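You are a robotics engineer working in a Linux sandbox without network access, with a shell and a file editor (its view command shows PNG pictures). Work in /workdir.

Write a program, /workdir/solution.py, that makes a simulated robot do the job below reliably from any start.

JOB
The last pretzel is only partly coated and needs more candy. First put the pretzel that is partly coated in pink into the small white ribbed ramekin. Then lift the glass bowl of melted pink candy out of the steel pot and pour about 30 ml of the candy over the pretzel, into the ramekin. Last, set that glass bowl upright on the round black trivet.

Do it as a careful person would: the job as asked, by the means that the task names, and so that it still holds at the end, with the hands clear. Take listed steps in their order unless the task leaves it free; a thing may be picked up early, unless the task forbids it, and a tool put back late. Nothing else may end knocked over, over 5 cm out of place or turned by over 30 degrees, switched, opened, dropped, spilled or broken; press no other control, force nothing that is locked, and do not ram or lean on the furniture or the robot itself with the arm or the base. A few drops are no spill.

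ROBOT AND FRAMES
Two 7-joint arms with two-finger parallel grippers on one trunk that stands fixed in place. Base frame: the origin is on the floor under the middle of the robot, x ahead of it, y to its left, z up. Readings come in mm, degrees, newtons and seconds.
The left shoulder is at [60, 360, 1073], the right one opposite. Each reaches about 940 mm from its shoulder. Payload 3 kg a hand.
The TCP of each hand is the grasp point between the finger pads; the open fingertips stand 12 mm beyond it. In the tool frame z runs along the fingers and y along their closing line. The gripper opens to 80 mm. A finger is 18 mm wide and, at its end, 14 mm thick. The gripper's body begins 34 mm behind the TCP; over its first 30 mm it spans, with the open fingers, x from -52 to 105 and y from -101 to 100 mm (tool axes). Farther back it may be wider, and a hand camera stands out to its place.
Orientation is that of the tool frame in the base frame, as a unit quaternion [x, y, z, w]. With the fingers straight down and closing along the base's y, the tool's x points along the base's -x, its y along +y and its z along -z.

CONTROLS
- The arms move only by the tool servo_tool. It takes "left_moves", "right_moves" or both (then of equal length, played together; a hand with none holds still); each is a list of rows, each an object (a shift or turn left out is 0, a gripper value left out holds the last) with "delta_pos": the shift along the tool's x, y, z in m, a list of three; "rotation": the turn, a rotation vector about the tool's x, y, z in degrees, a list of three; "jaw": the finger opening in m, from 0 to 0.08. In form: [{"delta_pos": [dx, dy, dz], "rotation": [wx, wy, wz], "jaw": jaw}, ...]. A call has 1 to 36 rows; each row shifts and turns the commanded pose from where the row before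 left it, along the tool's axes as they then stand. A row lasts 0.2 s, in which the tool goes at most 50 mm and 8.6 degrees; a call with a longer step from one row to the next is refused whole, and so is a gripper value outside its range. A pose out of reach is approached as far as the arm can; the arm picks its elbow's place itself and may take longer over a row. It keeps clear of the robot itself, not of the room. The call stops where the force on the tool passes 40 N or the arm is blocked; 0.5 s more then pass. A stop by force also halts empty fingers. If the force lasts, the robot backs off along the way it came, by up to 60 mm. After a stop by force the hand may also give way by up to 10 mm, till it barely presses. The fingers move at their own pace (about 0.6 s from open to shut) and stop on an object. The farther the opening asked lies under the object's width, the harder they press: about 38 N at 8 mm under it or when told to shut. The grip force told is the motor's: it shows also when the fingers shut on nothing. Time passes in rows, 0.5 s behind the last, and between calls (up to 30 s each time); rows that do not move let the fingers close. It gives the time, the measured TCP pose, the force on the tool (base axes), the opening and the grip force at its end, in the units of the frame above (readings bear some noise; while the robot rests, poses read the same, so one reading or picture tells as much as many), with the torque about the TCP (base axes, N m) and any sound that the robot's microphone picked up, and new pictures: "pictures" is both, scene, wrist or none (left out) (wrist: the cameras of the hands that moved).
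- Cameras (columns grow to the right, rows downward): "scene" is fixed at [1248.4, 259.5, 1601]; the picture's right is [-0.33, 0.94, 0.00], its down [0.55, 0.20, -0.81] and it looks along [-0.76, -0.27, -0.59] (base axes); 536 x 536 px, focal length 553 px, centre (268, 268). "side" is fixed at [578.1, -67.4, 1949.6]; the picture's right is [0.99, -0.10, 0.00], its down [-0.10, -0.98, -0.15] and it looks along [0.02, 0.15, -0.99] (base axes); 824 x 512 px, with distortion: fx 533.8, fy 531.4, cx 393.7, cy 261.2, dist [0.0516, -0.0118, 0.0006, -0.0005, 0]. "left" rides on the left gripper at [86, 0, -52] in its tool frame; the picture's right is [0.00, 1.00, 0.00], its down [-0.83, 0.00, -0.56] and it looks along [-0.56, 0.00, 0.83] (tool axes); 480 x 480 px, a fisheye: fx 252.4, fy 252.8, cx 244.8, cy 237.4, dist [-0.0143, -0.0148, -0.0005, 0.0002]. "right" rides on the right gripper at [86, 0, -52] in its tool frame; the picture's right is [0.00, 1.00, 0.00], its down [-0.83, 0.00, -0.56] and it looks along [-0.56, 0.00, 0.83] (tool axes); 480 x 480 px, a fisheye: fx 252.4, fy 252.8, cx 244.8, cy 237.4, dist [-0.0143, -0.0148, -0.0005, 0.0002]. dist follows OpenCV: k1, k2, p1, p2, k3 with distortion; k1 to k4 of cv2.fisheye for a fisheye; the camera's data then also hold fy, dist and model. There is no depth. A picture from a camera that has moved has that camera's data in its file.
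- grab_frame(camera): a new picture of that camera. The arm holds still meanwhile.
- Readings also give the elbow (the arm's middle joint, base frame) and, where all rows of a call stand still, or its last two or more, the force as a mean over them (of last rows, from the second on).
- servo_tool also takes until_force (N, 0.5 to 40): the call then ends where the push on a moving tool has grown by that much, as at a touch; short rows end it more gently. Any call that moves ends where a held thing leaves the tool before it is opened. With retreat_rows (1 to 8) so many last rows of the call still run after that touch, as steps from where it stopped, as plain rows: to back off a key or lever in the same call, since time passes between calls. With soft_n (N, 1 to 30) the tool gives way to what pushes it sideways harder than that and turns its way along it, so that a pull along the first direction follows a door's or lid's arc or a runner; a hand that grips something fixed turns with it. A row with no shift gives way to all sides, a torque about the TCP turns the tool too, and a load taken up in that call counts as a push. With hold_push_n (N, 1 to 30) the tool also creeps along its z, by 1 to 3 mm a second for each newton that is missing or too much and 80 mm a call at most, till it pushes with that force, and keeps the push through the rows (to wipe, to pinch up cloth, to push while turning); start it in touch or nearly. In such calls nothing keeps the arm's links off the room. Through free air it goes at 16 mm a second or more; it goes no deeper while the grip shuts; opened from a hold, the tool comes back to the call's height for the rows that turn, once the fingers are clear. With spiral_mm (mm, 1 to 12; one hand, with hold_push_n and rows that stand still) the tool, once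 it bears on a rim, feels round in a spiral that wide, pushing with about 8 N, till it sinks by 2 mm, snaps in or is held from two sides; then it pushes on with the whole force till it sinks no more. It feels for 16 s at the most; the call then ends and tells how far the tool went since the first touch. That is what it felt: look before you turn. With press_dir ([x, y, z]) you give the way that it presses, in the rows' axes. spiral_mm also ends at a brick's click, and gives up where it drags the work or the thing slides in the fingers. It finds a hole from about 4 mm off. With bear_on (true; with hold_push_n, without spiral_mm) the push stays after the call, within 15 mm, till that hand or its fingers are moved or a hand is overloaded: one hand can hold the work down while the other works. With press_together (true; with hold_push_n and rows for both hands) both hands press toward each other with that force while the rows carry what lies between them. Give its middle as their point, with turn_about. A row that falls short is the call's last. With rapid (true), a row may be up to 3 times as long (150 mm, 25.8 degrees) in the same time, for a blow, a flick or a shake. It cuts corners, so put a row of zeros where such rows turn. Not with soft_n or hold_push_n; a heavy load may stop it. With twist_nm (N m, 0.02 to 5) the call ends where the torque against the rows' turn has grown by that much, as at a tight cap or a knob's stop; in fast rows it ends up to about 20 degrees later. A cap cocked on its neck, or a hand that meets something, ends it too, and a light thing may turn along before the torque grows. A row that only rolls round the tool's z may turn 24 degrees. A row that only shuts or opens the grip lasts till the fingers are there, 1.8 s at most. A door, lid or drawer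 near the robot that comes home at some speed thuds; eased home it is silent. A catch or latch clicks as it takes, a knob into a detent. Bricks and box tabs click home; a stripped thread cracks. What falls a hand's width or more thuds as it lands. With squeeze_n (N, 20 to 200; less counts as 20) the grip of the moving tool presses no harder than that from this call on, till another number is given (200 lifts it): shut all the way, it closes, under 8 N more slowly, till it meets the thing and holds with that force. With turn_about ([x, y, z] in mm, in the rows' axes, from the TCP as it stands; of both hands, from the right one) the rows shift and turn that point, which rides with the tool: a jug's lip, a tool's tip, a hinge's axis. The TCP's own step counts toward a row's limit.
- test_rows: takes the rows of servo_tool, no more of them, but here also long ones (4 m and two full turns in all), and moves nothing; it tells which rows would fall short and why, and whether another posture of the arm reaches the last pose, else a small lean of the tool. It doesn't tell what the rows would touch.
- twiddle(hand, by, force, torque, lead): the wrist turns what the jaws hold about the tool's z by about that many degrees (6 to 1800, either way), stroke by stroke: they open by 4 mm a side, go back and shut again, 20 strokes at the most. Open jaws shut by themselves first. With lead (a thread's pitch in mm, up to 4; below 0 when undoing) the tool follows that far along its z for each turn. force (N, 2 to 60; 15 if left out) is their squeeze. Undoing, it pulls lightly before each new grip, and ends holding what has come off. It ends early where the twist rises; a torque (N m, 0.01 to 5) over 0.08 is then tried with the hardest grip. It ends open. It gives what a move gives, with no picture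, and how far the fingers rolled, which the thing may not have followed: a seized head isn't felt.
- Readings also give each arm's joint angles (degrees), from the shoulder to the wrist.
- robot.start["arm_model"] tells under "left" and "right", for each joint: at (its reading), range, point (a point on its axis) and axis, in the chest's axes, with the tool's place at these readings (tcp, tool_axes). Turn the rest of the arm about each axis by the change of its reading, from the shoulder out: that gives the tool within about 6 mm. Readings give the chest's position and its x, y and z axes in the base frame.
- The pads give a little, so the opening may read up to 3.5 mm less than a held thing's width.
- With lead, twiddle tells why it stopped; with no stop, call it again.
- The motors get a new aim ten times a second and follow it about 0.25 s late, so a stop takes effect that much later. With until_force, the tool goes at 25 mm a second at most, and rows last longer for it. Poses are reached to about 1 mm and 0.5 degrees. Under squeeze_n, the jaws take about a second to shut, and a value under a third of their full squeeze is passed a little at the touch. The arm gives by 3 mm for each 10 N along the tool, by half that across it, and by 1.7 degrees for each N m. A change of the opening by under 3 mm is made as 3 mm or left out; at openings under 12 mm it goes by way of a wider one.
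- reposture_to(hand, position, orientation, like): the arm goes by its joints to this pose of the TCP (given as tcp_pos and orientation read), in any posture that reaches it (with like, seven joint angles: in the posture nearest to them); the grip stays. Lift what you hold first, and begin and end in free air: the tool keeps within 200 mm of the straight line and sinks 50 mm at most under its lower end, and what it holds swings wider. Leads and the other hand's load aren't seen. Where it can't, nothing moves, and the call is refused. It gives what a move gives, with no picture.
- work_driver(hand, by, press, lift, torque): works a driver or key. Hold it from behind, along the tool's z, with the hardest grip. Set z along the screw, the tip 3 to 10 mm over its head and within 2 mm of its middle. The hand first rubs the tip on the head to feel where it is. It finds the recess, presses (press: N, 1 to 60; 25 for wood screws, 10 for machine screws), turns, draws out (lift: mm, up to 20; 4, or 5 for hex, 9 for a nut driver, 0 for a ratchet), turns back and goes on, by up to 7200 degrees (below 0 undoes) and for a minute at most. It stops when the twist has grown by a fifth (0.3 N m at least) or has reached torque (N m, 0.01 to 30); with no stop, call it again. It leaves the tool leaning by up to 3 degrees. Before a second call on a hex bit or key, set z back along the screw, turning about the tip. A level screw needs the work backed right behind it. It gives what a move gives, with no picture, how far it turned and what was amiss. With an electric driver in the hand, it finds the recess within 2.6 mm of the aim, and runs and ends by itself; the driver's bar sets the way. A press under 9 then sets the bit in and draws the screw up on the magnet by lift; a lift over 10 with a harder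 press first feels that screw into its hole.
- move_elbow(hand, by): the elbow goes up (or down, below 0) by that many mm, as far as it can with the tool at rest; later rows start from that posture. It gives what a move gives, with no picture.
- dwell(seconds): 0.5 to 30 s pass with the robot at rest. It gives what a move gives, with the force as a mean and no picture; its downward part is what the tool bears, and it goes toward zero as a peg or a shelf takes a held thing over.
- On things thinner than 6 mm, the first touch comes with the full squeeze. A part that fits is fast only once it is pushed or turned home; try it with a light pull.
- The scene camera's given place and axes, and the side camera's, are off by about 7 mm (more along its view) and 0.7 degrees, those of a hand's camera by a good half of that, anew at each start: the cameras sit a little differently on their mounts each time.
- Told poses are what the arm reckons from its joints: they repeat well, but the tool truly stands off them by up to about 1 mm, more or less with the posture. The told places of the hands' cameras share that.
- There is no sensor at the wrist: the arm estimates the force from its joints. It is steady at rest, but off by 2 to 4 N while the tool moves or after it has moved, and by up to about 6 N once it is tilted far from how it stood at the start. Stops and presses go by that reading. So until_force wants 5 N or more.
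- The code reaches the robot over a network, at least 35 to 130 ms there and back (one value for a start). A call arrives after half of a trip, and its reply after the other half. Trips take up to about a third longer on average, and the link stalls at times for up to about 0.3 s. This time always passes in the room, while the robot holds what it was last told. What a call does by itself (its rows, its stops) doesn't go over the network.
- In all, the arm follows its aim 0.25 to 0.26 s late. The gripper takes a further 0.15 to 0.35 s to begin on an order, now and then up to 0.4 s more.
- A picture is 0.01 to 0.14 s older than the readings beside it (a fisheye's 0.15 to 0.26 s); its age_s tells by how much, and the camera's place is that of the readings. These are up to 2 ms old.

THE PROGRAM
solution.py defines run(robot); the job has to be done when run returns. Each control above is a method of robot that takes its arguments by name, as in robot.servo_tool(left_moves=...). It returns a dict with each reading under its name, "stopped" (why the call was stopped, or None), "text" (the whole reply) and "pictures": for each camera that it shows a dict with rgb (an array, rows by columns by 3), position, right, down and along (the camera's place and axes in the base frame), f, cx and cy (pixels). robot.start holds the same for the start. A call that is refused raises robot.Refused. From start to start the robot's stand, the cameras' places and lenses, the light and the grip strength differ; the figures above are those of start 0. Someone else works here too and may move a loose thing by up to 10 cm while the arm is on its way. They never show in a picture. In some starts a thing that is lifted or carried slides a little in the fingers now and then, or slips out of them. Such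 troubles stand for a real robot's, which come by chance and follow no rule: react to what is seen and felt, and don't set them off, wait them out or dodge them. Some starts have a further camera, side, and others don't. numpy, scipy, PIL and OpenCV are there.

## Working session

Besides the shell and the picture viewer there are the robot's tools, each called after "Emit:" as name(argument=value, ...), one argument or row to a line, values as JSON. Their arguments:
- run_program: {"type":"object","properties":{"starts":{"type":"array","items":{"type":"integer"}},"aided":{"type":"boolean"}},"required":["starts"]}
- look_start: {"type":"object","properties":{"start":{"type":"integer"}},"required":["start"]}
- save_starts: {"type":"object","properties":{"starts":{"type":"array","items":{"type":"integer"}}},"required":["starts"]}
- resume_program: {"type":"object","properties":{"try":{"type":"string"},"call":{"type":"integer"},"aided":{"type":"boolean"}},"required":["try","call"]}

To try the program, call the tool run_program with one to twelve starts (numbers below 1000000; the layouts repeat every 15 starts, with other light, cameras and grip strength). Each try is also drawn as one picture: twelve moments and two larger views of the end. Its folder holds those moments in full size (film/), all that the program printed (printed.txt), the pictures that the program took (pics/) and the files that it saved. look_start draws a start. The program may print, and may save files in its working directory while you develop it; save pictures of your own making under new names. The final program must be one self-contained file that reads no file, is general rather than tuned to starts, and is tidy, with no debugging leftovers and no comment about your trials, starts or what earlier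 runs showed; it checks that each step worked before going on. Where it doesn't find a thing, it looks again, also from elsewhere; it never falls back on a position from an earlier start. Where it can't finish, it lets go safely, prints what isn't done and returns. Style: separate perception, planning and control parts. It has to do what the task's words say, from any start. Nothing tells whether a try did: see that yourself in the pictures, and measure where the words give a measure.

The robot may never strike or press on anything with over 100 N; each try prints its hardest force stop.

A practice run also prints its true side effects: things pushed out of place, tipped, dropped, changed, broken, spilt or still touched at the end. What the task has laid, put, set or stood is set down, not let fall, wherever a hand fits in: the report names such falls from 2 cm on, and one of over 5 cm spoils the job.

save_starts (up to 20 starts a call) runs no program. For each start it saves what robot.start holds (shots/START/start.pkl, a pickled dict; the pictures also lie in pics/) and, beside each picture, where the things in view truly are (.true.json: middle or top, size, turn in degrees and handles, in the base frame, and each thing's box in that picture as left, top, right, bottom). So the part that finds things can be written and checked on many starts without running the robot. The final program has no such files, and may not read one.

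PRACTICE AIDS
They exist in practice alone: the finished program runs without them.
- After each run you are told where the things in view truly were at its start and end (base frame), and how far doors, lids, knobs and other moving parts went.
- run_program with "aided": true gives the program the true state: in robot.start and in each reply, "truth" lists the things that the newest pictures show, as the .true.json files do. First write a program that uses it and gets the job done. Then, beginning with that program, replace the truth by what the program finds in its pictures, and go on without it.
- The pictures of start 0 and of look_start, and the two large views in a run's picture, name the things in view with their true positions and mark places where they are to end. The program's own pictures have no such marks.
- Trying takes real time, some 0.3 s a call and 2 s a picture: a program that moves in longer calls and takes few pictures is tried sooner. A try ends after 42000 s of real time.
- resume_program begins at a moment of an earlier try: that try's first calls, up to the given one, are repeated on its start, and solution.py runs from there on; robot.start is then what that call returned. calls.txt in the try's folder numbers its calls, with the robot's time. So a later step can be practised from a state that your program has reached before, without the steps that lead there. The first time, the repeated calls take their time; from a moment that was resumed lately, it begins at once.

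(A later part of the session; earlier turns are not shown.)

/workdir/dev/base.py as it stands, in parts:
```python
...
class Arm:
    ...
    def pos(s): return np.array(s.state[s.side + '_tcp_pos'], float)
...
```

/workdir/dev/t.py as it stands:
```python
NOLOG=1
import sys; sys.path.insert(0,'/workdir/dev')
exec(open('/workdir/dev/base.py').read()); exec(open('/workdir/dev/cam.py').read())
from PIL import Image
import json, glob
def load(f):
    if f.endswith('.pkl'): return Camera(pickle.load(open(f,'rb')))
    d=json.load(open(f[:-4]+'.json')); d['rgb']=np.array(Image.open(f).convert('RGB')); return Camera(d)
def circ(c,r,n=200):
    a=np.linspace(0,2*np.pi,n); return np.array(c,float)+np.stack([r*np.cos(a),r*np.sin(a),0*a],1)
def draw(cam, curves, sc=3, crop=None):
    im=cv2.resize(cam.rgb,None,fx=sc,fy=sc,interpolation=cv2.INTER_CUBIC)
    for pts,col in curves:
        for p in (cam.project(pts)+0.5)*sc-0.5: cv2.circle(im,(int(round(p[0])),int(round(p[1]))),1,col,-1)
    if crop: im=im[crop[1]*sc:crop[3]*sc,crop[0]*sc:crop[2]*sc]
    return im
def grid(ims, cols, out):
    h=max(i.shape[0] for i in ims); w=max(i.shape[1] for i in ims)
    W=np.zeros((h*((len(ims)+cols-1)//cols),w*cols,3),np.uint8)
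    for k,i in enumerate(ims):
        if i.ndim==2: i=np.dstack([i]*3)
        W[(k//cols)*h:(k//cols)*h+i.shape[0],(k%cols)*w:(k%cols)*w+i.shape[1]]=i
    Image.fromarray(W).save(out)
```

```bash
cd /workdir; cat runs/012_start0/log.txt | cut -c1-260 | head -30; cat > /tmp/a.py <<'E'
exec(open('/workdir/dev/t.py').read())
ims=[]
for s in (0,):
  for t in ['c0_left','c1_left','c2_left','c3_left','c0_right','c1_right','c2_right','c3_right','b0_left','b1_left','p0_right','r0_right']:
    ims.append(cv2.resize(load(f'runs/012_start{s}/k_{t}.pkl').rgb,(360,360),interpolation=cv2.INTER_AREA))
grid(ims,4,'v/a.png')
E
python3 /tmp/a.py
```

```text
c1 [ 539.9  250.7 1219.9] [ 539.8 -210.3 1180. ] None [13.1, 1.3, -2.1, 92.5, 4.0, 105.8, 11.4] [7.2, 2.4, 8.0, 97.1, 5.0, 100.0, 15.3]
c2 [ 620.   249.2 1200. ] [ 620.2 -209.9 1160.1] None [11.8, 1.6, -0.5, 97.5, -0.2, 81.1, -78.5] [5.5, 3.2, 9.8, 101.4, -0.6, 75.4, -74.8]
c3 [ 619.9  250.4 1210.1] [ 620.1 -209.7 1170.1] None [15.6, -11.9, -2.6, 119.2, -10.5, 49.2, -157.1] [8.5, -9.1, 8.0, 121.9, -11.3, 44.3, -151.6]
left go [ 633.   277.  1157.2] -> [ 633.   276.2 1157.2] rot err 0.42 F [-0.3, 0.1, -0.6] T [0.02, -0.09, 0.13] gap 80.0 0.1 J [15.3, -9.2, -6.1, 124.2, -7.4, 40.9, -166.1] t 9.4
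left go [ 666.3  277.  1157.5] -> [ 666.5  277.5 1157.4] rot err 0.37 F [0.3, 0.0, 0.2] T [-0.09, 0.05, 0.02] gap 80.0 0.1 J [15.1, 4.6, -7.4, 101.9, -0.3, 66.3, -172.4] t 11.5
left go [ 500  300 1250] -> [ 500.   299.7 1251. ] rot err 0.40 F [1.1, -0.3, 0.2] T [0.06, 0.11, 0.05] gap 80.0 0.0 J [14.8, -20.5, -5.7, 113.7, -1.8, 86.6, -160.1] t 14.1
right go [ 660.  -168.7 1038.2] -> [ 659.9 -168.7 1039.1] rot err 0.23 F [2.0, -0.1, 1.2] T [-0.15, 0.23, -0.09] gap 80.0 0.2 J [12.0, 18.9, 10.6, 97.7, -17.9, 70.0, -60.8] t 17.2
   TRUTH {'name': 'pink dipped pretzel', 'centre': [660.0, -209.0, 937.0], 'yaw': -90.0, 'tilt': 0, 'foot_top_z': [931.0, 943.0]}
   TRUTH {'name': 'ramekin', 'centre': [750.0, -60.0, 938.0], 'yaw': -90.0, 'tilt': 0, 'foot_top_z': [915.0, 961.0]}
   TRUTH {'name': 'trivet', 'centre': [660.0, -210.0, 924.0], 'yaw': -90.0, 'tilt': 0, 'foot_top_z': [915.0, 933.0]}
right go [ 750.    -8.3 1059.6] -> [ 739.5  -26.2 1056.6] rot err 0.13 F [2.1, -1.0, 0.3] T [-0.04, 0.23, -0.25] gap 80.0 0.0 J [27.1, 60.7, 9.4, 25.1, -19.8, 101.4, -60.4] t 19.9
   TRUTH {'name': 'pink dipped pretzel', 'centre': [660.0, -209.0, 937.0], 'yaw': -90.0, 'tilt': 0, 'foot_top_z': [931.0, 943.0]}
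   TRUTH {'name': 'ramekin', 'centre': [750.0, -60.0, 938.0], 'yaw': -90.0, 'tilt': 0, 'foot_top_z': [915.0, 961.0]}
   TRUTH {'name': 'trivet', 'centre': [660.0, -210.0, 924.0], 'yaw': -90.0, 'tilt': 0, 'foot_top_z': [915.0, 933.0]}
right go [ 660. -209. 1000.] -> [ 660.6 -208.8 1000.9] rot err 0.61 F [0.5, -0.1, 1.3] T [0.01, 0.08, 0.02] gap 56.0 0.1 J [7.9, 16.1, 6.8, 108.0, -2.6, 56.0, -74.6] t 23.1
   TRUTH {'name': 'pink dipped pretzel', 'centre': [660.0, -209.0, 937.0], 'yaw': -90.0, 'tilt': 0, 'foot_top_z': [931.0, 943.0]}
   TRUTH {'name': 'ramekin', 'centre': [750.0, -60.0, 938.0], 'yaw': -90.0, 'tilt': 0, 'foot_top_z': [915.0, 961.0]}
   TRUTH {'name': 'trivet', 'centre': [660.0, -210.0, 924.0], 'yaw': -90.0, 'tilt': 0, 'foot_top_z': [915.0, 933.0]}
right go [ 660. -209.  947.] -> [ 660.5 -209.   946.4] rot err 0.16 F [1.8, -0.5, 1.1] T [0.05, 0.3, 0.04] gap 56.0 0.0 J [7.9, 20.3, 6.7, 110.4, -3.0, 49.5, -73.9] t 25.9
   TRUTH {'name': 'pink dipped pretzel', 'centre': [660.0, -209.0, 937.0], 'yaw': -90.0, 'tilt': 0, 'foot_top_z': [931.0, 943.0]}
right go [ 660. -209. 1030.] -> [ 659.4 -209.2 1030.6] rot err 0.23 F [0.7, -0.5, 0.0] T [0.12, 0.13, -0.08] gap 29.8 18.5 J [7.3, 14.2, 7.3, 106.1, -1.9, 59.9, -74.6] t 30.4
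   TRUTH {'name': 'pink dipped pretzel', 'centre': [659.0, -209.0, 1021.0], 'yaw': -89.0, 'tilt': 0, 'foot_top_z': [1015.0, 1027.0]}
   TRUTH {'name': 'ramekin', 'centre': [750.0, -60.0, 938.0], 'yaw': -90.0, 'tilt': 0, 'foot_top_z': [915.0, 961.0]}
right go [ 750.  -60. 1030.] -> [ 751.2  -60.3 1030.8] rot err 0.38 F [2.3, 0.1, 0.5] T [-0.11, 0.24, -0.1] gap 29.8 18.3 J [17.8, 42.2, 9.2, 62.5, -6.6, 75.7, -63.6] t 32.9
   TRUTH {'name': 'pink dipped pretzel', 'centre': [750.0, -60.0, 1021.0], 'yaw': -89.0, 'tilt': 0, 'foot_top_z': [1015.0, 1027.0]}
   TRUTH {'name': 'ramekin', 'centre': [750.0, -60.0, 938.0], 'yaw': -90.0, 'tilt': 0, 'foot_top_z': [915.0, 961.0]}
right go [750. -60. 990.] -> [750.1 -60.4 989.7] rot err 0.30 F [1.2, 0.1, 1.1] T [-0.03, 0.17, -0.02] gap 29.6 18.3 J [17.5, 43.0, 9.2, 67.2, -6.8, 70.2, -63.3] t 34.8
right go [750. -60. 949.] -> [750.1 -60.1 949.5] rot err 0.20 F [1.8, -0.2, 1.0] T [0.11, 0.24, -0.05] gap 29.6 18.9 J [17.5, 44.9, 9.1, 69.8, -7.2, 65.7, -63.0] t 36.8
right go [ 750.  -60. 1040.] -> [ 750.3  -59.4 1040.2] rot err 0.20 F [0.9, -1.0, -0.2] T [0.04, 0.12, -0.14] gap 34.8 0.0 J [17.7, 42.2, 9.6, 61.2, -6.8, 77.1, -63.5] t 40.0
right go [ 750.    -8.3 1059.6] -> [ 750.   -26.1 1053. ] rot err 4.74 F [0.2, -0.6, 1.7] T [-0.03, 0.25, -0.16] gap 34.8 0.1 J [26.1, 58.2, 5.7, 30.1, -12.4, 96.0, -61.3] t 41.2
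```

View /workdir/v/a.png

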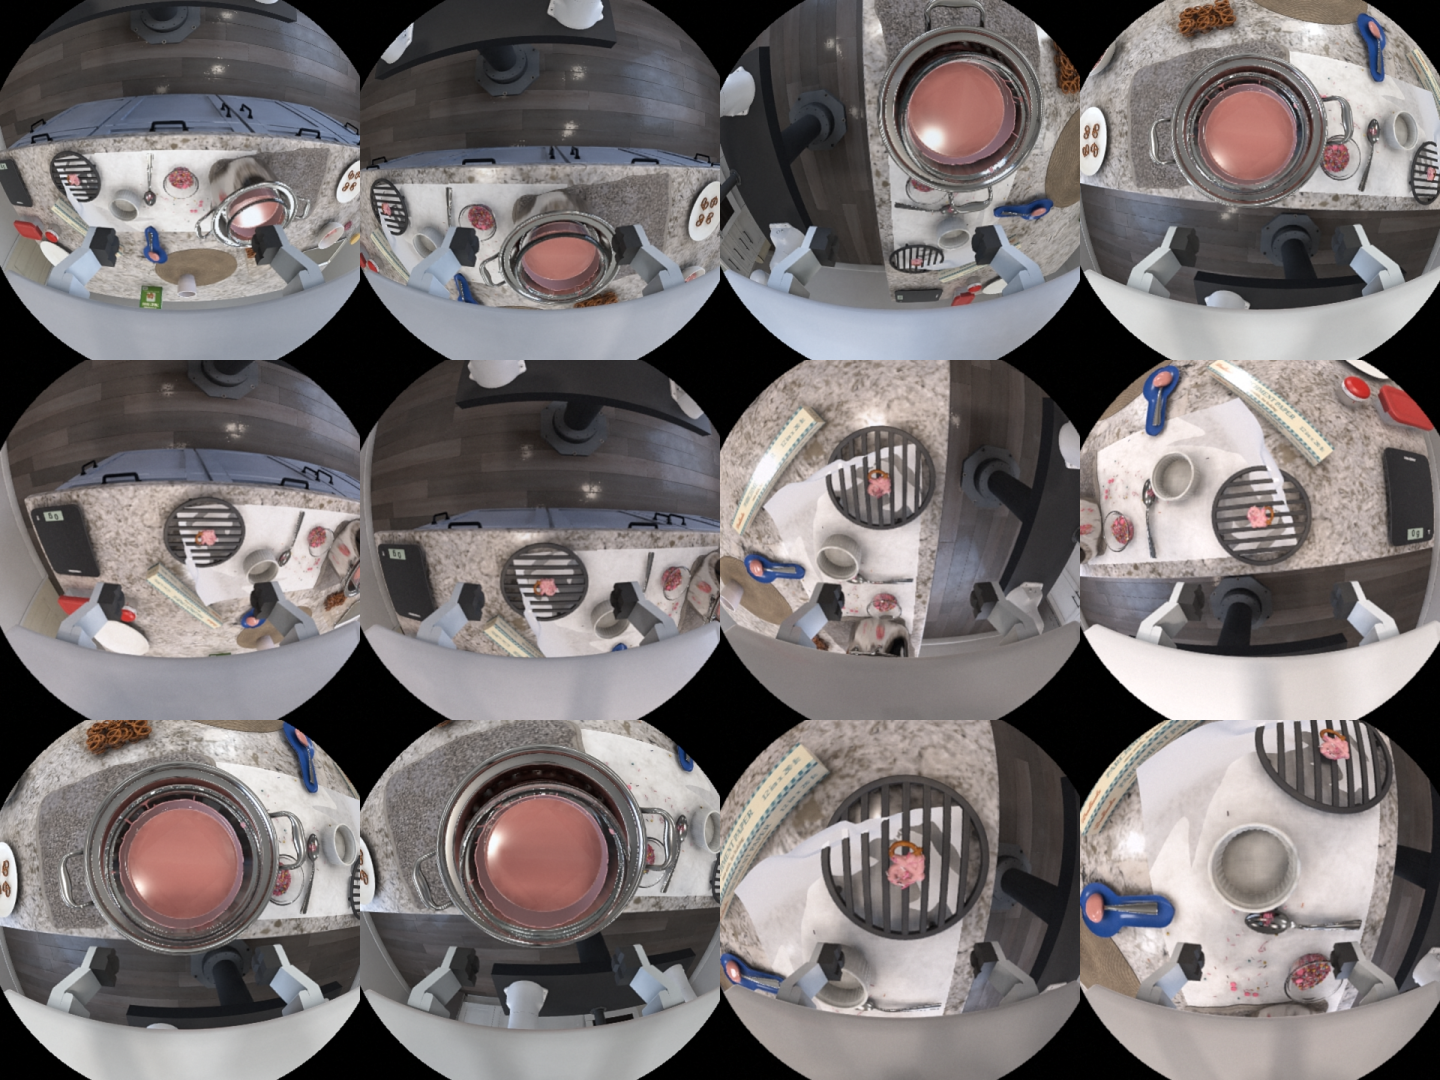

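```bash
mkdir -p /workdir/src; cd /workdir; cat > src/00_head.py <<'E'
"""Put the pretzel into the ramekin, pour 30 ml of candy over it and set the bowl on the trivet.

Lengths are in mm and angles in degrees, in the robot's base frame unless a name says otherwise.
The file has five parts: geometry, perception, planning, control and the job itself.
"""
from dataclasses import dataclass

import cv2
import numpy as np
from scipy import ndimage
from scipy.optimize import least_squares
from scipy.spatial.transform import Rotation

# ======================================================================================
# Geometry
# ======================================================================================

UP = np.array([0.0, 0.0, 1.0])
DOWN = np.diag([-1.0, 1.0, -1.0])  # tool axes with the fingers pointing straight down
EYE_IN_TOOL = np.array([86.0, 0.0, -52.0])
EYE_AXES = np.array([[0, 1, 0], [-0.8263, 0, -0.5632], [-0.5632, 0, 0.8263]])  # right, down, along
FINGER_TIP = 12.0  # how far the fingertips stand beyond the TCP


def unit(v):
    v = np.asarray(v, float)
    return v / np.linalg.norm(v)


def turn(axis, degrees):
    return Rotation.from_rotvec(unit(axis) * np.radians(degrees)).as_matrix()


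def heading(azimuth):
    """Level unit vector(s) at that azimuth."""
    a = np.radians(azimuth)
    return np.stack([np.cos(a), np.sin(a), np.zeros_like(a)], -1)


def azimuth_of(v):
    return float(np.degrees(np.arctan2(v[1], v[0])))


def wrap(degrees):
    return (degrees + 180.0) % 360.0 - 180.0


def at(xy, z):
    return np.array([xy[0], xy[1], z], float)


def level_distance(a, b):
    return float(np.hypot(a[0] - b[0], a[1] - b[1]))


def angle_between(a, b):
    """Angle between two orientations."""
    return float(np.degrees(Rotation.from_matrix(a.T @ b).magnitude()))


E
cat > src/10_cam.py <<'E'
# ======================================================================================
# Perception: cameras
# ======================================================================================


class Camera:
    """A picture with its lens and place; `mount` corrects the place (shift and turn in its own axes)."""

    def __init__(self, picture, mount=None, gap=None):
        self.picture, self.gap = picture, gap
        self.rgb = np.asarray(picture["rgb"])
        self.pos = np.array(picture["position"], float)
        self.axes = Rotation.from_matrix([picture["right"], picture["down"], picture["along"]]).as_matrix()
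        self.tool_axes = self.axes.T @ EYE_AXES
        self.tool_pos = self.pos - self.tool_axes @ EYE_IN_TOOL
        if mount is not None:
            self.pos = self.pos + mount[:3] @ self.axes
            self.axes = Rotation.from_rotvec(np.radians(mount[3:])).as_matrix() @ self.axes
        self.focal = np.array([picture["f"], picture.get("fy", picture["f"])], float)
        self.middle = np.array([picture["cx"], picture["cy"]], float)
        self.fisheye = picture.get("model") == "fisheye"
        self.dist = np.array(picture.get("dist", np.zeros(5)), float)
        self._free = self._linear = None

    def _fisheye_gain(self, angle):
        k, a2 = self.dist, angle * angle
        return 1 + a2 * (k[0] + a2 * (k[1] + a2 * (k[2] + a2 * k[3])))

    def _radial_gain(self, r2):
        k = self.dist
        return 1 + r2 * (k[0] + r2 * (k[1] + r2 * k[4]))

    def project(self, points):
        q = (np.asarray(points, float) - self.pos) @ self.axes.T
        if self.fisheye:
            r = np.hypot(q[..., 0], q[..., 1]) + 1e-9
            angle = np.minimum(np.arctan2(r, q[..., 2]), 1.6)
            flat = q[..., :2] * (angle * self._fisheye_gain(angle) / r)[..., None]
        else:
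            flat = q[..., :2] / np.maximum(q[..., 2:], 1e-3)
            flat = flat * self._radial_gain(np.minimum((flat * flat).sum(-1), 2.0))[..., None]
        return flat * self.focal + self.middle

    def rays(self, pixels):
        seen = (np.asarray(pixels, float) - self.middle) / self.focal
        if self.fisheye:
            bent = np.linalg.norm(seen, axis=-1) + 1e-9
            angle = bent
            for _ in range(8):
                angle = bent / self._fisheye_gain(angle)
            q = np.concatenate([seen * (np.sin(angle) / bent)[..., None], np.cos(angle)[..., None]], -1)
        else:
            flat = seen
            for _ in range(8):
                flat = seen / self._radial_gain((flat * flat).sum(-1, keepdims=True))
            q = np.concatenate([flat, np.ones_like(flat[..., :1])], -1)
            q /= np.linalg.norm(q, axis=-1, keepdims=True)
        return q @ self.axes

    def on_level(self, pixels, z):
        rays = self.rays(pixels)
        return self.pos + rays * ((z - self.pos[2]) / rays[..., 2])[..., None]

    @property
    def free(self):
        """Mask of the pixels that show the room, not the lens's rim or the camera's own hand."""
        if self._free is None:
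            rows, cols = self.rgb.shape[:2]
            free = np.ones((rows, cols), np.uint8)
            if self.gap is not None:
                pixels = np.dstack(np.meshgrid(np.arange(cols), np.arange(rows)))
                rays = self.rays(pixels)
                in_tool = rays @ self.tool_axes
                free[rays @ self.axes[2] < np.cos(np.radians(61))] = 0
                free[np.arctan2(-in_tool[..., 0], in_tool[..., 2]) > np.radians(68)] = 0
                for side in (-1, 1):
                    finger = [(x * half, side * (self.gap / 2 + y), z) for x in (-1, 1)
                              for half, z, thick in ((10, 13, 15), (13, -8, 23), (22, -34, 52)) for y in (-1, thick)]
                    outline = self.project(self.tool_pos + np.array(finger) @ self.tool_axes.T)
                    cv2.fillConvexPoly(free, cv2.convexHull(np.round(outline).astype(np.int32)), 0)
            self._free = free
        return self._free

    def sample(self, points, image=None):
        """Values of the picture at a 2-D array of points, and which of them are in view."""
        pixels = self.project(points).astype(np.float32)
        image = self.rgb.astype(np.float32) if image is None else image
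        values = cv2.remap(image, pixels, None, cv2.INTER_LINEAR)
        return values, cv2.remap(self.free, pixels, None, cv2.INTER_NEAREST) > 0


class Plan:
    """A square grid on a level plane; a picture mapped on it shows that plane from straight above."""

    def __init__(self, middle, reach, step):
        self.step, self.z = step, middle[2]
        ticks = np.arange(-reach, reach + step / 2, step)
        self.origin = np.array(middle[:2], float) + ticks[0]
        x, y = np.meshgrid(middle[0] + ticks, middle[1] + ticks, indexing="ij")
        self.points = np.dstack([x, y, np.full_like(x, self.z)])

    def place(self, cell):
        xy = self.origin + np.asarray(cell, float) * self.step
        return np.concatenate([xy, np.full_like(xy[..., :1], self.z)], -1)


# ======================================================================================
# Perception: the mounts of the hand cameras and the height of the counter
# ======================================================================================


def _texture(camera, plan):
    """Fine grain of the plane as this camera sees it, and where it is seen well."""
    grey = np.log(camera.rgb.astype(np.float32).mean(-1) + 20)
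    values, seen = camera.sample(plan.points, cv2.GaussianBlur(grey, (0, 0), 0.6))
    sight = plan.points - camera.pos
    seen &= -sight[..., 2] > 0.55 * np.linalg.norm(sight, axis=-1)
    grain = cv2.GaussianBlur(values, (0, 0), 1.5 / plan.step) - cv2.GaussianBlur(values, (0, 0), 6 / plan.step)
    return np.clip(grain, -0.12, 0.12), seen


def _peak(score, row, col):
    """Sub-cell place of a maximum."""
    def offset(a, b, c):
        return 0.5 * (a - c) / min(a - 2 * b + c, -1e-9)
    return np.array([row + offset(*score[row - 1:row + 2, col]), col + offset(*score[row, col - 1:col + 2])])


def _matches(cameras, plan, search):
    """Pixel pairs that show the same patch of the plane: (first camera, second camera, pixels, pixels)."""
    views = [_texture(c, plan) for c in cameras]
    half, search = int(20 / plan.step), int(search / plan.step)
    box = np.ones((2 * half + 1,) * 2, np.uint8)
    whole = [cv2.erode(seen.astype(np.uint8), box) > 0 for _, seen in views]
    ticks = range(half + search, plan.points.shape[0] - half - search, half)
    found = []
    for i in range(len(cameras)):
        for j in range(i):
            pairs = []
            for r in ticks:
                for c in ticks:
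                    if not (whole[i][r, c] and whole[j][r, c]):
                        continue
                    patch = views[i][0][r - half:r + half + 1, c - half:c + half + 1]
                    wide = half + search
                    area = views[j][0][r - wide:r + wide + 1, c - wide:c + wide + 1]
                    score = cv2.matchTemplate(area, patch, cv2.TM_CCOEFF_NORMED)
                    row, col = np.unravel_index(score.argmax(), score.shape)
                    rival = score.copy()
                    rival[max(row - 3, 0):row + 4, max(col - 3, 0):col + 4] = -1
                    inside = 0 < row < 2 * search and 0 < col < 2 * search
                    if inside and score[row, col] > max(0.6, rival.max() + 0.12):
                        pairs.append([(r, c), _peak(score, row, col) + (r - search, c - search)])
            if pairs:
                spots = plan.place(np.array(pairs, float))
                found.append((i, j, cameras[i].project(spots[:, 0]), cameras[j].project(spots[:, 1])))
    return found


def find_counter(cameras, middle):
    """Height of the level plane on which the pictures agree best."""
    def agreement(z):
        plan = Plan(at(middle, z), 300, 3.0)
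        views = [_texture(c, plan) for c in cameras]
        return sum((a * b)[seen_a & seen_b].sum()
                   for i, (a, seen_a) in enumerate(views) for b, seen_b in views[:i])
    return max(np.arange(700.0, cameras[0].pos[2] - 150, 5.0), key=agreement)


def calibrate(pictures, gap, middle, counter):
    """Mount correction and counter height that make one hand's pictures agree on the counter's grain.

    Returns them with the number of patches that agree.
    """
    prior = np.array([4.0, 4.0, 4.0, 0.4, 0.4, 0.4])
    mount, agreeing = np.zeros(6), 0
    for search in (26, 9):
        cameras = [Camera(p, mount, gap) for p in pictures]
        found = _matches(cameras, Plan(at(middle, counter), 380, 1.5), search)
        if not found:
            return np.zeros(6), counter, 0

        def misfit(x):
            trial = [Camera(p, x[:6]) for p in pictures]
            return np.concatenate([(trial[i].on_level(a, x[6]) - trial[j].on_level(b, x[6]))[:, :2]
                                   for i, j, a, b in found])

        x = np.append(mount, counter)
        for scale in (4.0, 1.5, 0.6):
            x = least_squares(lambda x: np.append(misfit(x), 0.7 * x[:6] / prior), x, loss="cauchy", f_scale=scale).x
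        mount, counter = x[:6], x[6]
        agreeing = int((np.linalg.norm(misfit(x), axis=1) < 1.2).sum())
    return mount, counter, agreeing


E
cat > dev/u.py <<'E'
import pickle, json, glob, time, sys
from PIL import Image
for f in sorted(glob.glob('/workdir/src/[0-3]*.py')): exec(open(f).read())
def pk(f): return pickle.load(open(f,'rb'))
def png(f):
    d=json.load(open(f[:-4]+'.json')); d['rgb']=np.array(Image.open(f).convert('RGB')); return d
def tr(p): return {t['name']:t for t in p['truth']}
def circ(c,r,n=200): return np.array(c,float)+r*heading(np.linspace(0,360,n))
def draw(cam, curves, sc=3, crop=None):
    im=cv2.resize(cam.rgb,None,fx=sc,fy=sc,interpolation=cv2.INTER_CUBIC)
    for pts,col in curves:
        for p in (cam.project(pts)+0.5)*sc-0.5: cv2.circle(im,(int(round(p[0])),int(round(p[1]))),1,col,-1)
    if crop: im=im[max(0,crop[1])*sc:crop[3]*sc,max(0,crop[0])*sc:crop[2]*sc]
    return im
def grid(ims, cols, out):
    h=max(i.shape[0] for i in ims); w=max(i.shape[1] for i in ims)
    W=np.zeros((h*((len(ims)+cols-1)//cols),w*cols,3),np.uint8)
    for k,i in enumerate(ims):
        i=np.clip(i,0,255).astype(np.uint8)
        if i.ndim==2: i=np.dstack([i]*3)
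        W[(k//cols)*h:(k//cols)*h+i.shape[0],(k%cols)*w:(k%cols)*w+i.shape[1]]=i
    Image.fromarray(W).save(out)
np.set_printoptions(precision=2,suppress=True,linewidth=160)
E
cat > /tmp/a.py <<'E'
exec(open('/workdir/dev/u.py').read())
M={}
for s in (0,2,3,5,7,9,13,19):
  for h,mid in (('right',(680,-210)),('left',(680,250))):
    P=[pk(f'runs/012_start{s}/k_c{i}_{h}.pkl') for i in range(4)]
    t=time.time(); z=find_counter([Camera(p,None,80) for p in P],mid); t1=time.time()-t
    m,c,n=calibrate(P,80,mid,z); M[s,h]=m
    print(s,h,z,m,round(c,1),n,'%.1f %.1f'%(t1,time.time()-t))
pickle.dump(M,open('dev/mounts.pkl','wb'))
E
python3 /tmp/a.py
```

```text
0 right 920.0 [-3.37  4.18 -8.22 -0.26 -0.42 -0.08] 915.9 720 1.7 2.9
0 left 905.0 [ 0.33  2.95 -1.2   0.07  0.02 -0.47] 914.3 547 1.9 3.3
2 right 910.0 [-3.86 -4.13  9.36  0.11 -0.16  0.02] 914.0 798 1.7 3.0
2 left 930.0 [-0.36 -5.29 -2.16  0.07  0.31 -0.07] 914.8 592 1.8 3.2
3 right 920.0 [-0.38  0.71 -6.4   0.14  0.15 -0.48] 915.8 790 1.9 3.2
3 left 905.0 [-1.16  1.38  5.97  0.07 -0.4   0.1 ] 914.7 560 1.9 3.4
5 right 920.0 [ 5.07  2.31 -5.74  0.05  1.01 -0.02] 917.4 999 1.9 3.3
5 left 920.0 [-3.12 -1.59 -0.1   0.09 -0.47  0.23] 916.1 803 1.9 3.3
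7 right 920.0 [  0.23   1.21 -12.77   0.11  -0.35   0.57] 916.0 792 1.7 3.0
7 left 920.0 [-2.1  -2.52 10.7  -0.02  0.02 -0.35] 914.7 753 1.9 3.4
9 right 915.0 [-2.95  3.32  0.83  0.22  0.21 -0.18] 915.3 778 1.9 3.2
9 left 915.0 [ 0.37 -2.84  2.93  0.38 -0.5  -0.52] 912.9 592 1.6 3.0
13 right 925.0 [ 1.4  -0.64  4.72  0.16 -0.47  0.85] 913.3 757 1.7 3.0
13 left 925.0 [-2.88 -0.2  -3.05 -0.23 -0.35  0.43] 914.8 581 1.9 3.3
19 right 915.0 [-2.14  1.85 -0.21  0.18 -0.46 -0.11] 914.6 670 1.8 3.1
19 left 925.0 [ 4.79  2.76 -4.66 -0.35 -0.37  0.24] 915.4 912 1.7 3.0
```

```bash
cd /workdir; cat > /tmp/a.py <<'E'
exec(open('/workdir/dev/u.py').read())
M=pk('dev/mounts.pkl'); ims=[]
for s in (0,2,7,13):
  for t in ('c2','c3','r0','p4','r1'):
    p=pk(f'runs/012_start{s}/k_{t}_right.pkl'); cam=Camera(p,M[s,'right'],{'p4':30,'r1':35}.get(t,80))
    k=tr(p)['ramekin']['centre']
    pl=Plan(at(k,961),70,0.5); v,seen=cam.sample(pl.points)
    v=v.copy(); v[~seen]*=0.6
    for a in range(0,360,15):
        q=(45*heading(a)[:2]+70)/0.5; cv2.circle(v,(int(round(q[1])),int(round(q[0]))),1,(255,0,0),-1)
    ims.append(v)
grid(ims,5,'v/a.png')
E
python3 /tmp/a.py
```

```text
(no output)
```

View /workdir/v/a.png

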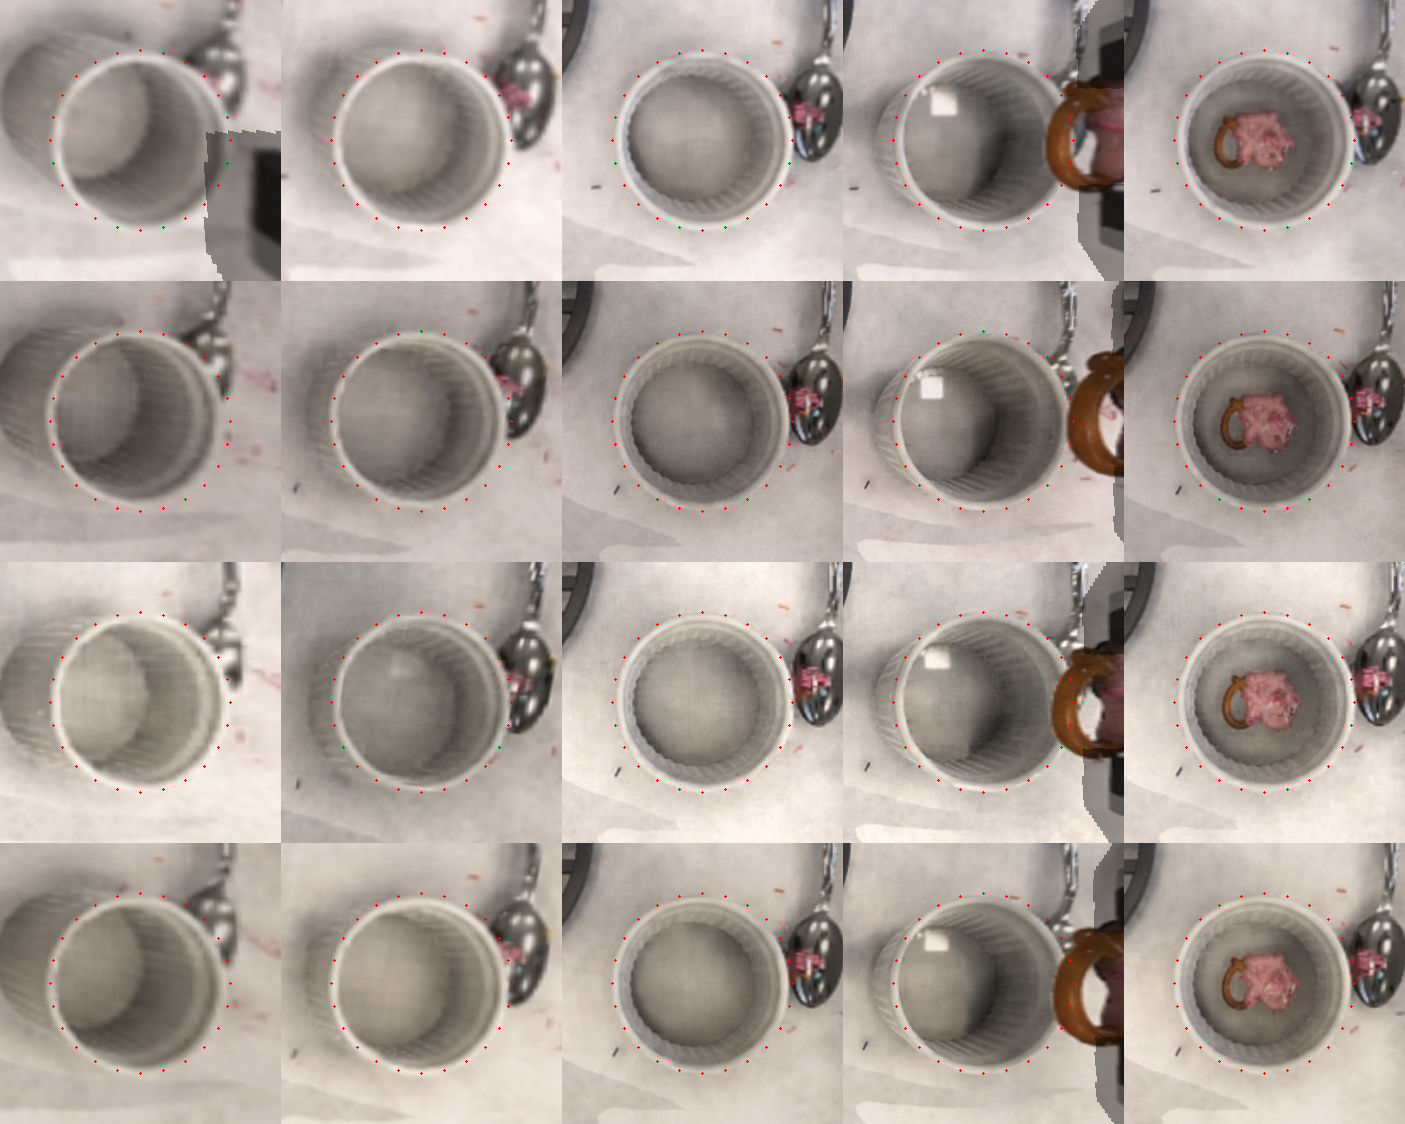

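```bash
cd /workdir; cat > /tmp/a.py <<'E'
exec(open('/workdir/dev/u.py').read())
M=pk('dev/mounts.pkl'); ims=[]
for s in (0,2,7):
  for t in ('c3','p0','p1','p2','p3'):
    p=pk(f'runs/012_start{s}/k_{t}_right.pkl'); cam=Camera(p,M[s,'right'],{'p3':30,'p1':56,'p2':56}.get(t,80))
    k=np.array(tr(p)['pink dipped pretzel']['centre'])
    pl=Plan(k+[0,0,2],56,0.4); v,seen=cam.sample(pl.points)
    v=v.copy(); v[~seen]*=0.6
    for dx,dy in [(20,24),(20,-24),(-20,24),(-20,-24),(0,0)]:
        q=(np.array([dx,dy])+56)/0.4; cv2.circle(v,(int(round(q[1])),int(round(q[0]))),2,(0,255,0),-1)
    ims.append(v)
grid(ims,5,'v/a.png')
ims=[]
for s in (0,2,7):
  for t in ('c2','c3','b0','b1'):
    p=pk(f'runs/012_start{s}/k_{t}_left.pkl'); cam=Camera(p,M[s,'left'],80)
    k=np.array(tr(p)['glass dipping bowl']['centre'])
    pl=Plan(at(k,1074),125,0.7); v,seen=cam.sample(pl.points)
    v=v.copy(); v[~seen]*=0.6
    for a in range(0,360,15):
        q=(72*heading(a)[:2]+125)/0.7; cv2.circle(v,(int(round(q[1])),int(round(q[0]))),1,(0,255,0),-1)
    ims.append(v)
grid(ims,4,'v/b.png')
E
python3 /tmp/a.py
```

```text
(no output)
```

View /workdir/v/a.png

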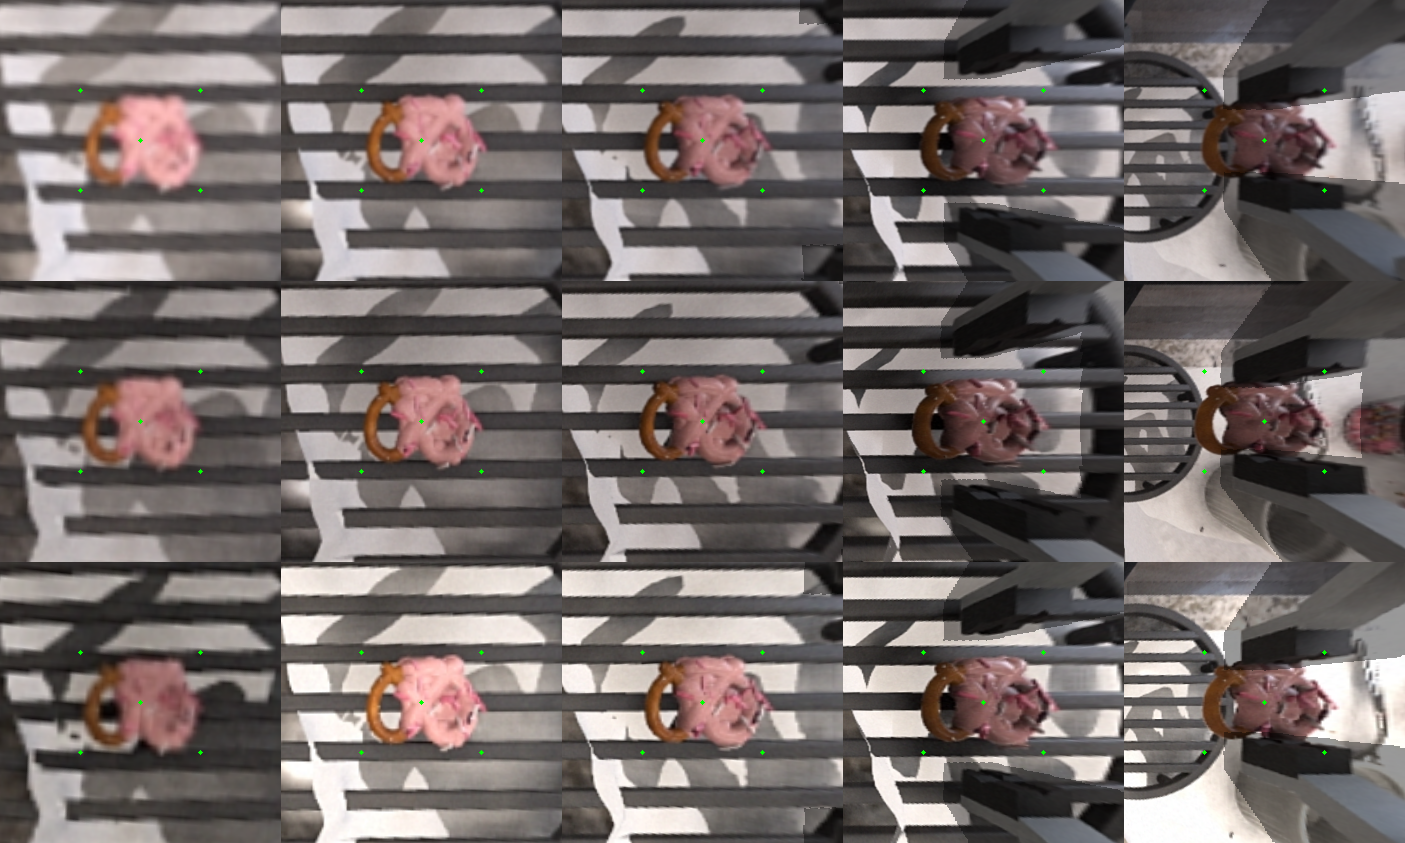

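View /workdir/v/b.png

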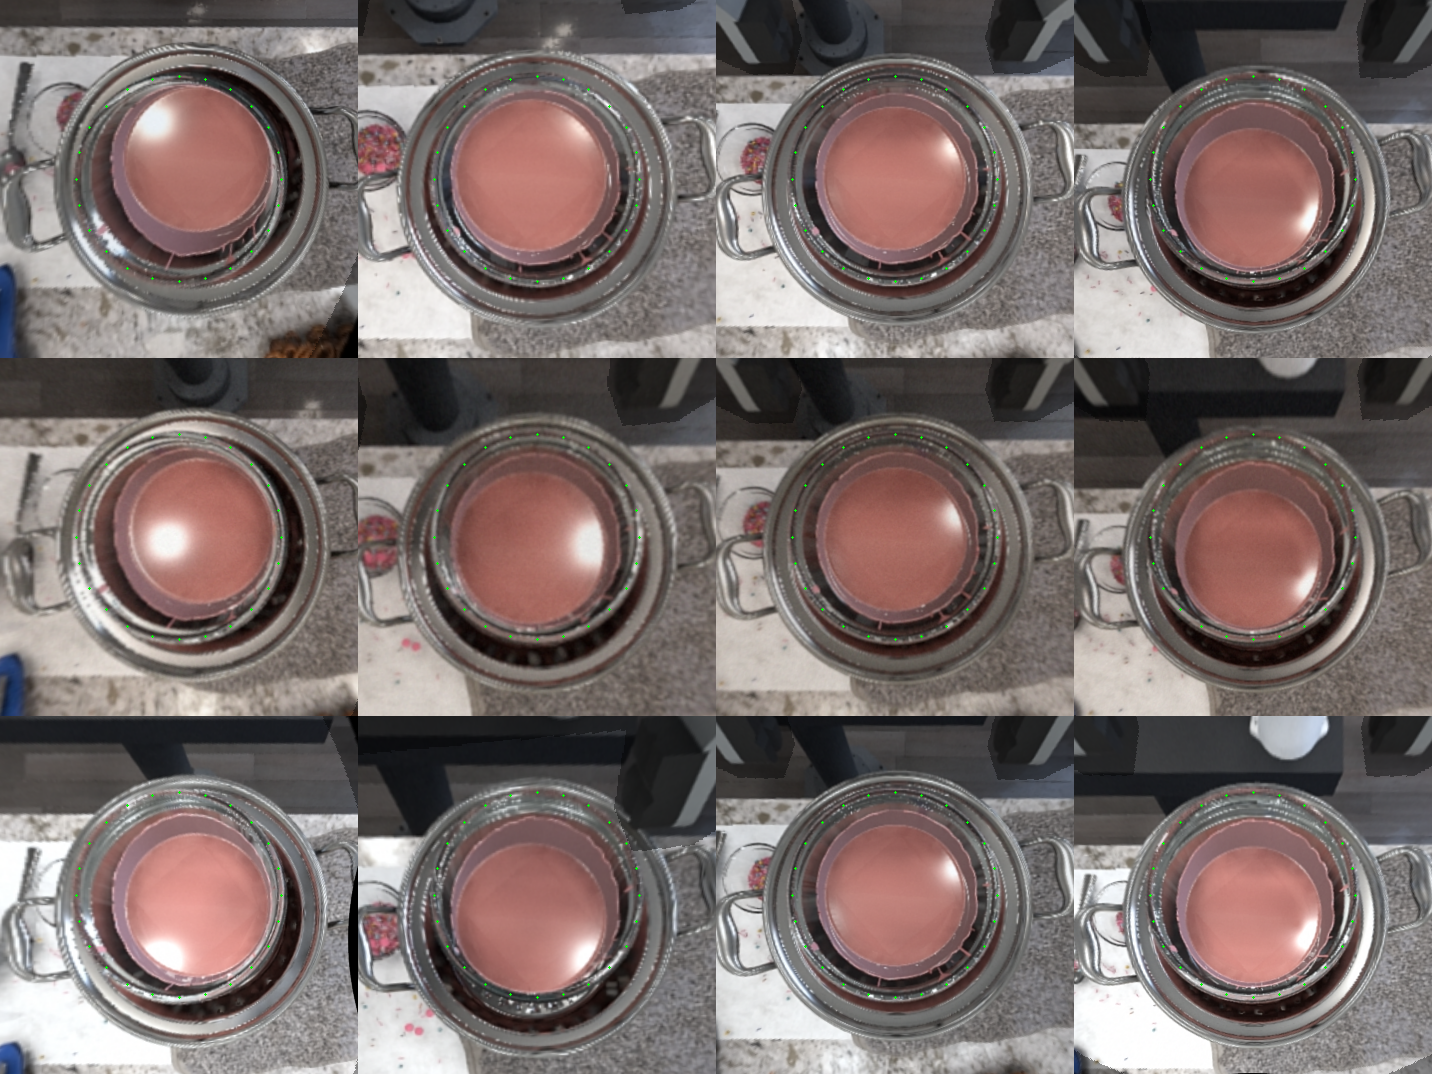

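```bash
cd /workdir; python3 - <<'E'
s=open('src/10_cam.py').read()
s=s.replace("self._free = self._linear = None","self._free = self._tones = None")
s=s.replace('''    def sample(self, points, image=None):
        """Values of the picture at a 2-D array of points, and which of them are in view."""
        pixels = self.project(points).astype(np.float32)
        image = self.rgb.astype(np.float32) if image is None else image
        values = cv2.remap(image, pixels, None, cv2.INTER_LINEAR)
''','''    @property
    def tones(self):
        """Per pixel: log brightness (0 for the room's white), redness and yellowness, free of colour cast."""
        if self._tones is None:
            logs = np.log(cv2.GaussianBlur(self.rgb.astype(np.float32), (0, 0), 0.6) + 8)
            tones = np.dstack([logs.mean(-1), logs[..., 0] - logs[..., 1], logs[..., 1] - logs[..., 2]])
            greys = tones[(self.free > 0) & (np.abs(tones[..., 1:]) < 0.2).all(-1) & (self.rgb.max(-1) < 253)]
            if len(greys):
                tones -= np.median(greys[greys[:, 0] >= np.percentile(greys[:, 0], 70)], axis=0)
            self._tones = tones
        return self._tones

    def sample(self, points, image=None):
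        """Tones (or values of another image) at a 2-D array of points, and which of these are in view."""
        pixels = self.project(points).astype(np.float32)
        values = cv2.remap(self.tones if image is None else image, pixels, None, cv2.INTER_LINEAR)
''')
open('src/10_cam.py','w').write(s)
E
cat > /tmp/a.py <<'E'
exec(open('/workdir/dev/u.py').read())
import matplotlib; matplotlib.use('Agg'); import matplotlib.pyplot as plt
M=pk('dev/mounts.pkl')
fig,ax=plt.subplots(4,3,figsize=(15,11))
for s in (0,2,3,5,7,9,13,19):
  for row,(t,h,name,z,rr) in enumerate([('b0','left','glass dipping bowl',1025,(40,90)),('r0','right','ramekin',960,(25,55)),('c3','right','trivet',931,(70,105)),('b0','left','pot',1052,(70,125))]):
    p=pk(f'runs/012_start{s}/k_{t}_{h}.pkl'); cam=Camera(p,M[s,h],80)
    T=tr(p); nm=[n for n in T if name in n][0]
    k=at(T[nm]['centre'],z)
    if name=='pot': k=at(np.array(T['glass dipping bowl']['centre'])+[9,3,0],z)
    r=np.arange(*rr,0.5); pts=k+r[None,:,None]*heading(np.arange(0,360,5.))[:,None]
    v,seen=cam.sample(pts)
    for c in range(3): ax[row,c].plot(r,np.median(v[...,c],0)); ax[row,c].set_title(name+' '+'Lab'[c]); ax[row,c].grid(True)
plt.tight_layout(); plt.savefig('v/a.png',dpi=80)
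E
python3 /tmp/a.py
```

```text
Traceback (most recent call last):
  File "/tmp/a.py", line 2, in <module>
    import matplotlib; matplotlib.use('Agg'); import matplotlib.pyplot as plt
    ^^^^^^^^^^^^^^^^^
ModuleNotFoundError: No module named 'matplotlib'
```

View /workdir/v/a.png

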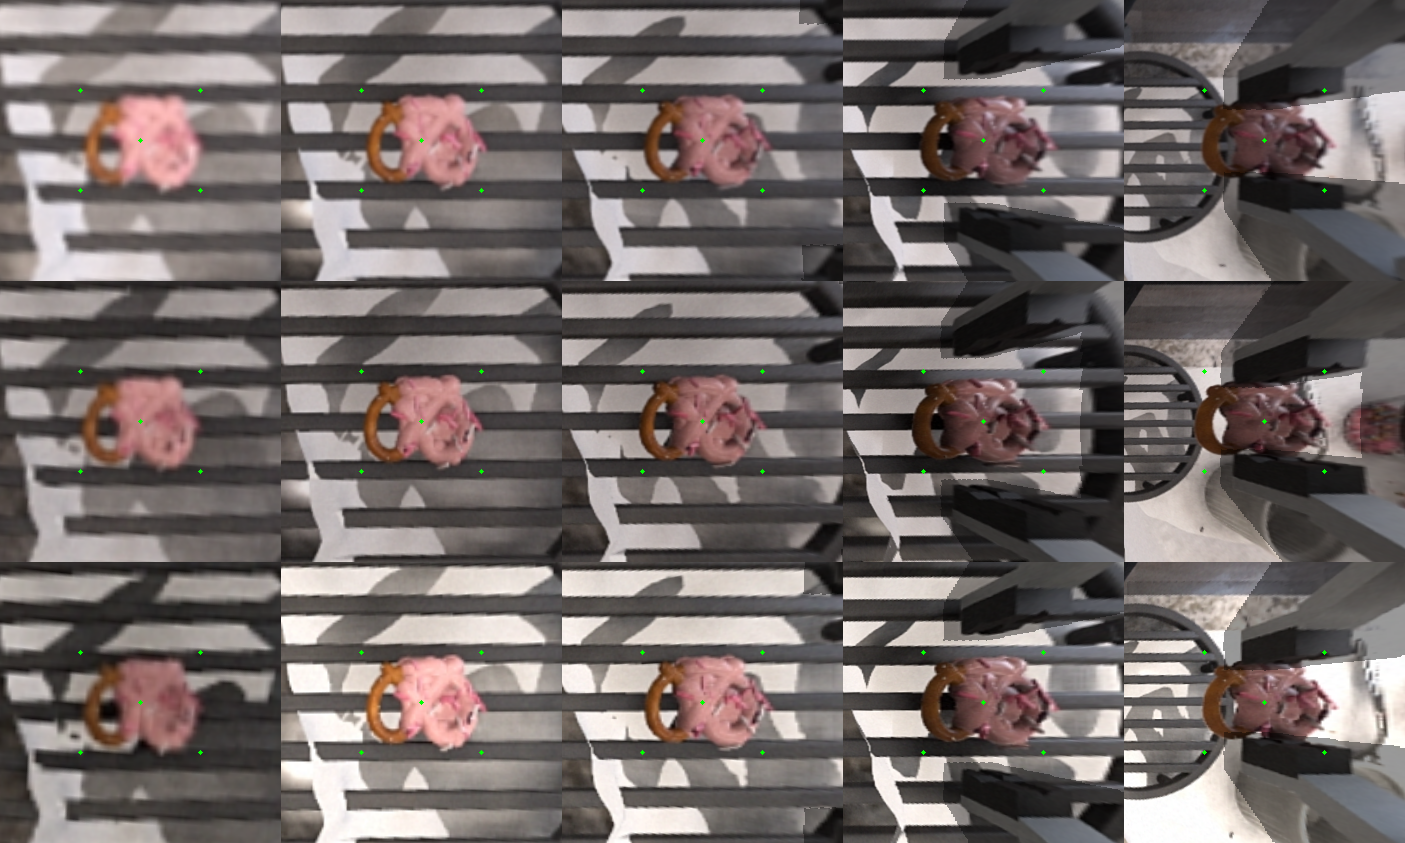

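```bash
cd /workdir; cat >> dev/u.py <<'E'
COLS=[(220,0,0),(0,150,0),(0,0,230),(200,130,0),(150,0,180),(0,160,170),(90,90,90),(240,100,160)]
def plot(series, title='', size=(380,230), dots=False, lim=None):
    im=np.full((size[1],size[0],3),255,np.uint8)
    xs=np.concatenate([np.asarray(s[0],float) for s in series]); ys=np.concatenate([np.asarray(s[1],float) for s in series])
    x0,x1,y0,y1=lim or (np.nanmin(xs),np.nanmax(xs),np.nanmin(ys),np.nanmax(ys)+1e-9)
    f=lambda x,y:(int(40+(x-x0)/(x1-x0)*(size[0]-50)),int(size[1]-20-(y-y0)/(y1-y0)*(size[1]-40)))
    def ticks(a,b):
        st=10**np.floor(np.log10((b-a)/4)); st*=[m for m in (1,2,5,10) if (b-a)/(st*m)<9][0]
        return np.arange(np.ceil(a/st)*st,b,st)
    for x in ticks(x0,x1): cv2.line(im,f(x,y0),f(x,y1),(220,220,220)); cv2.putText(im,'%g'%round(x,4),(f(x,y0)[0]-8,size[1]-5),0,0.35,(0,0,0))
    for y in ticks(y0,y1): cv2.line(im,f(x0,y),f(x1,y),(220,220,220)); cv2.putText(im,'%g'%round(y,4),(2,f(x0,y)[1]+4),0,0.35,(0,0,0))
    for k,(x,y) in enumerate(series):
        P=[f(a,b) for a,b in zip(x,y) if np.isfinite(a+b)]
        if dots: [cv2.circle(im,p,2,COLS[k%8],-1) for p in P]
        else: cv2.polylines(im,[np.array(P,np.int32)],False,COLS[k%8],1,cv2.LINE_AA)
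    cv2.putText(im,title,(45,13),0,0.45,(0,0,0)); return im
E
cat > /tmp/a.py <<'E'
exec(open('/workdir/dev/u.py').read())
M=pk('dev/mounts.pkl'); ims=[]
for row,(t,h,name,z,rr) in enumerate([('b0','left','glass dipping bowl',1025,(40,90)),('r0','right','ramekin',960,(25,55)),('c3','right','trivet',931,(70,105)),('b0','left','pot',1052,(70,125))]):
  S=[]
  for s in (0,2,3,5,7,9,13,19):
    p=pk(f'runs/012_start{s}/k_{t}_{h}.pkl'); cam=Camera(p,M[s,h],80)
    T=tr(p)
    if name=='pot': k=at(np.array(T['glass dipping bowl']['centre'])+[9,3,0],z)
    else: k=at(T[name]['centre'],z)
    r=np.arange(*rr,0.5); pts=k+r[None,:,None]*heading(np.arange(0,360,5.))[:,None]
    v,seen=cam.sample(pts); S.append((r,np.median(v,0)))
  for c in range(3): ims.append(plot([(r,v[:,c]) for r,v in S],name+' '+'Lab'[c]))
grid(ims,3,'v/a.png')
E
python3 /tmp/a.py
```

```text
(no output)
```

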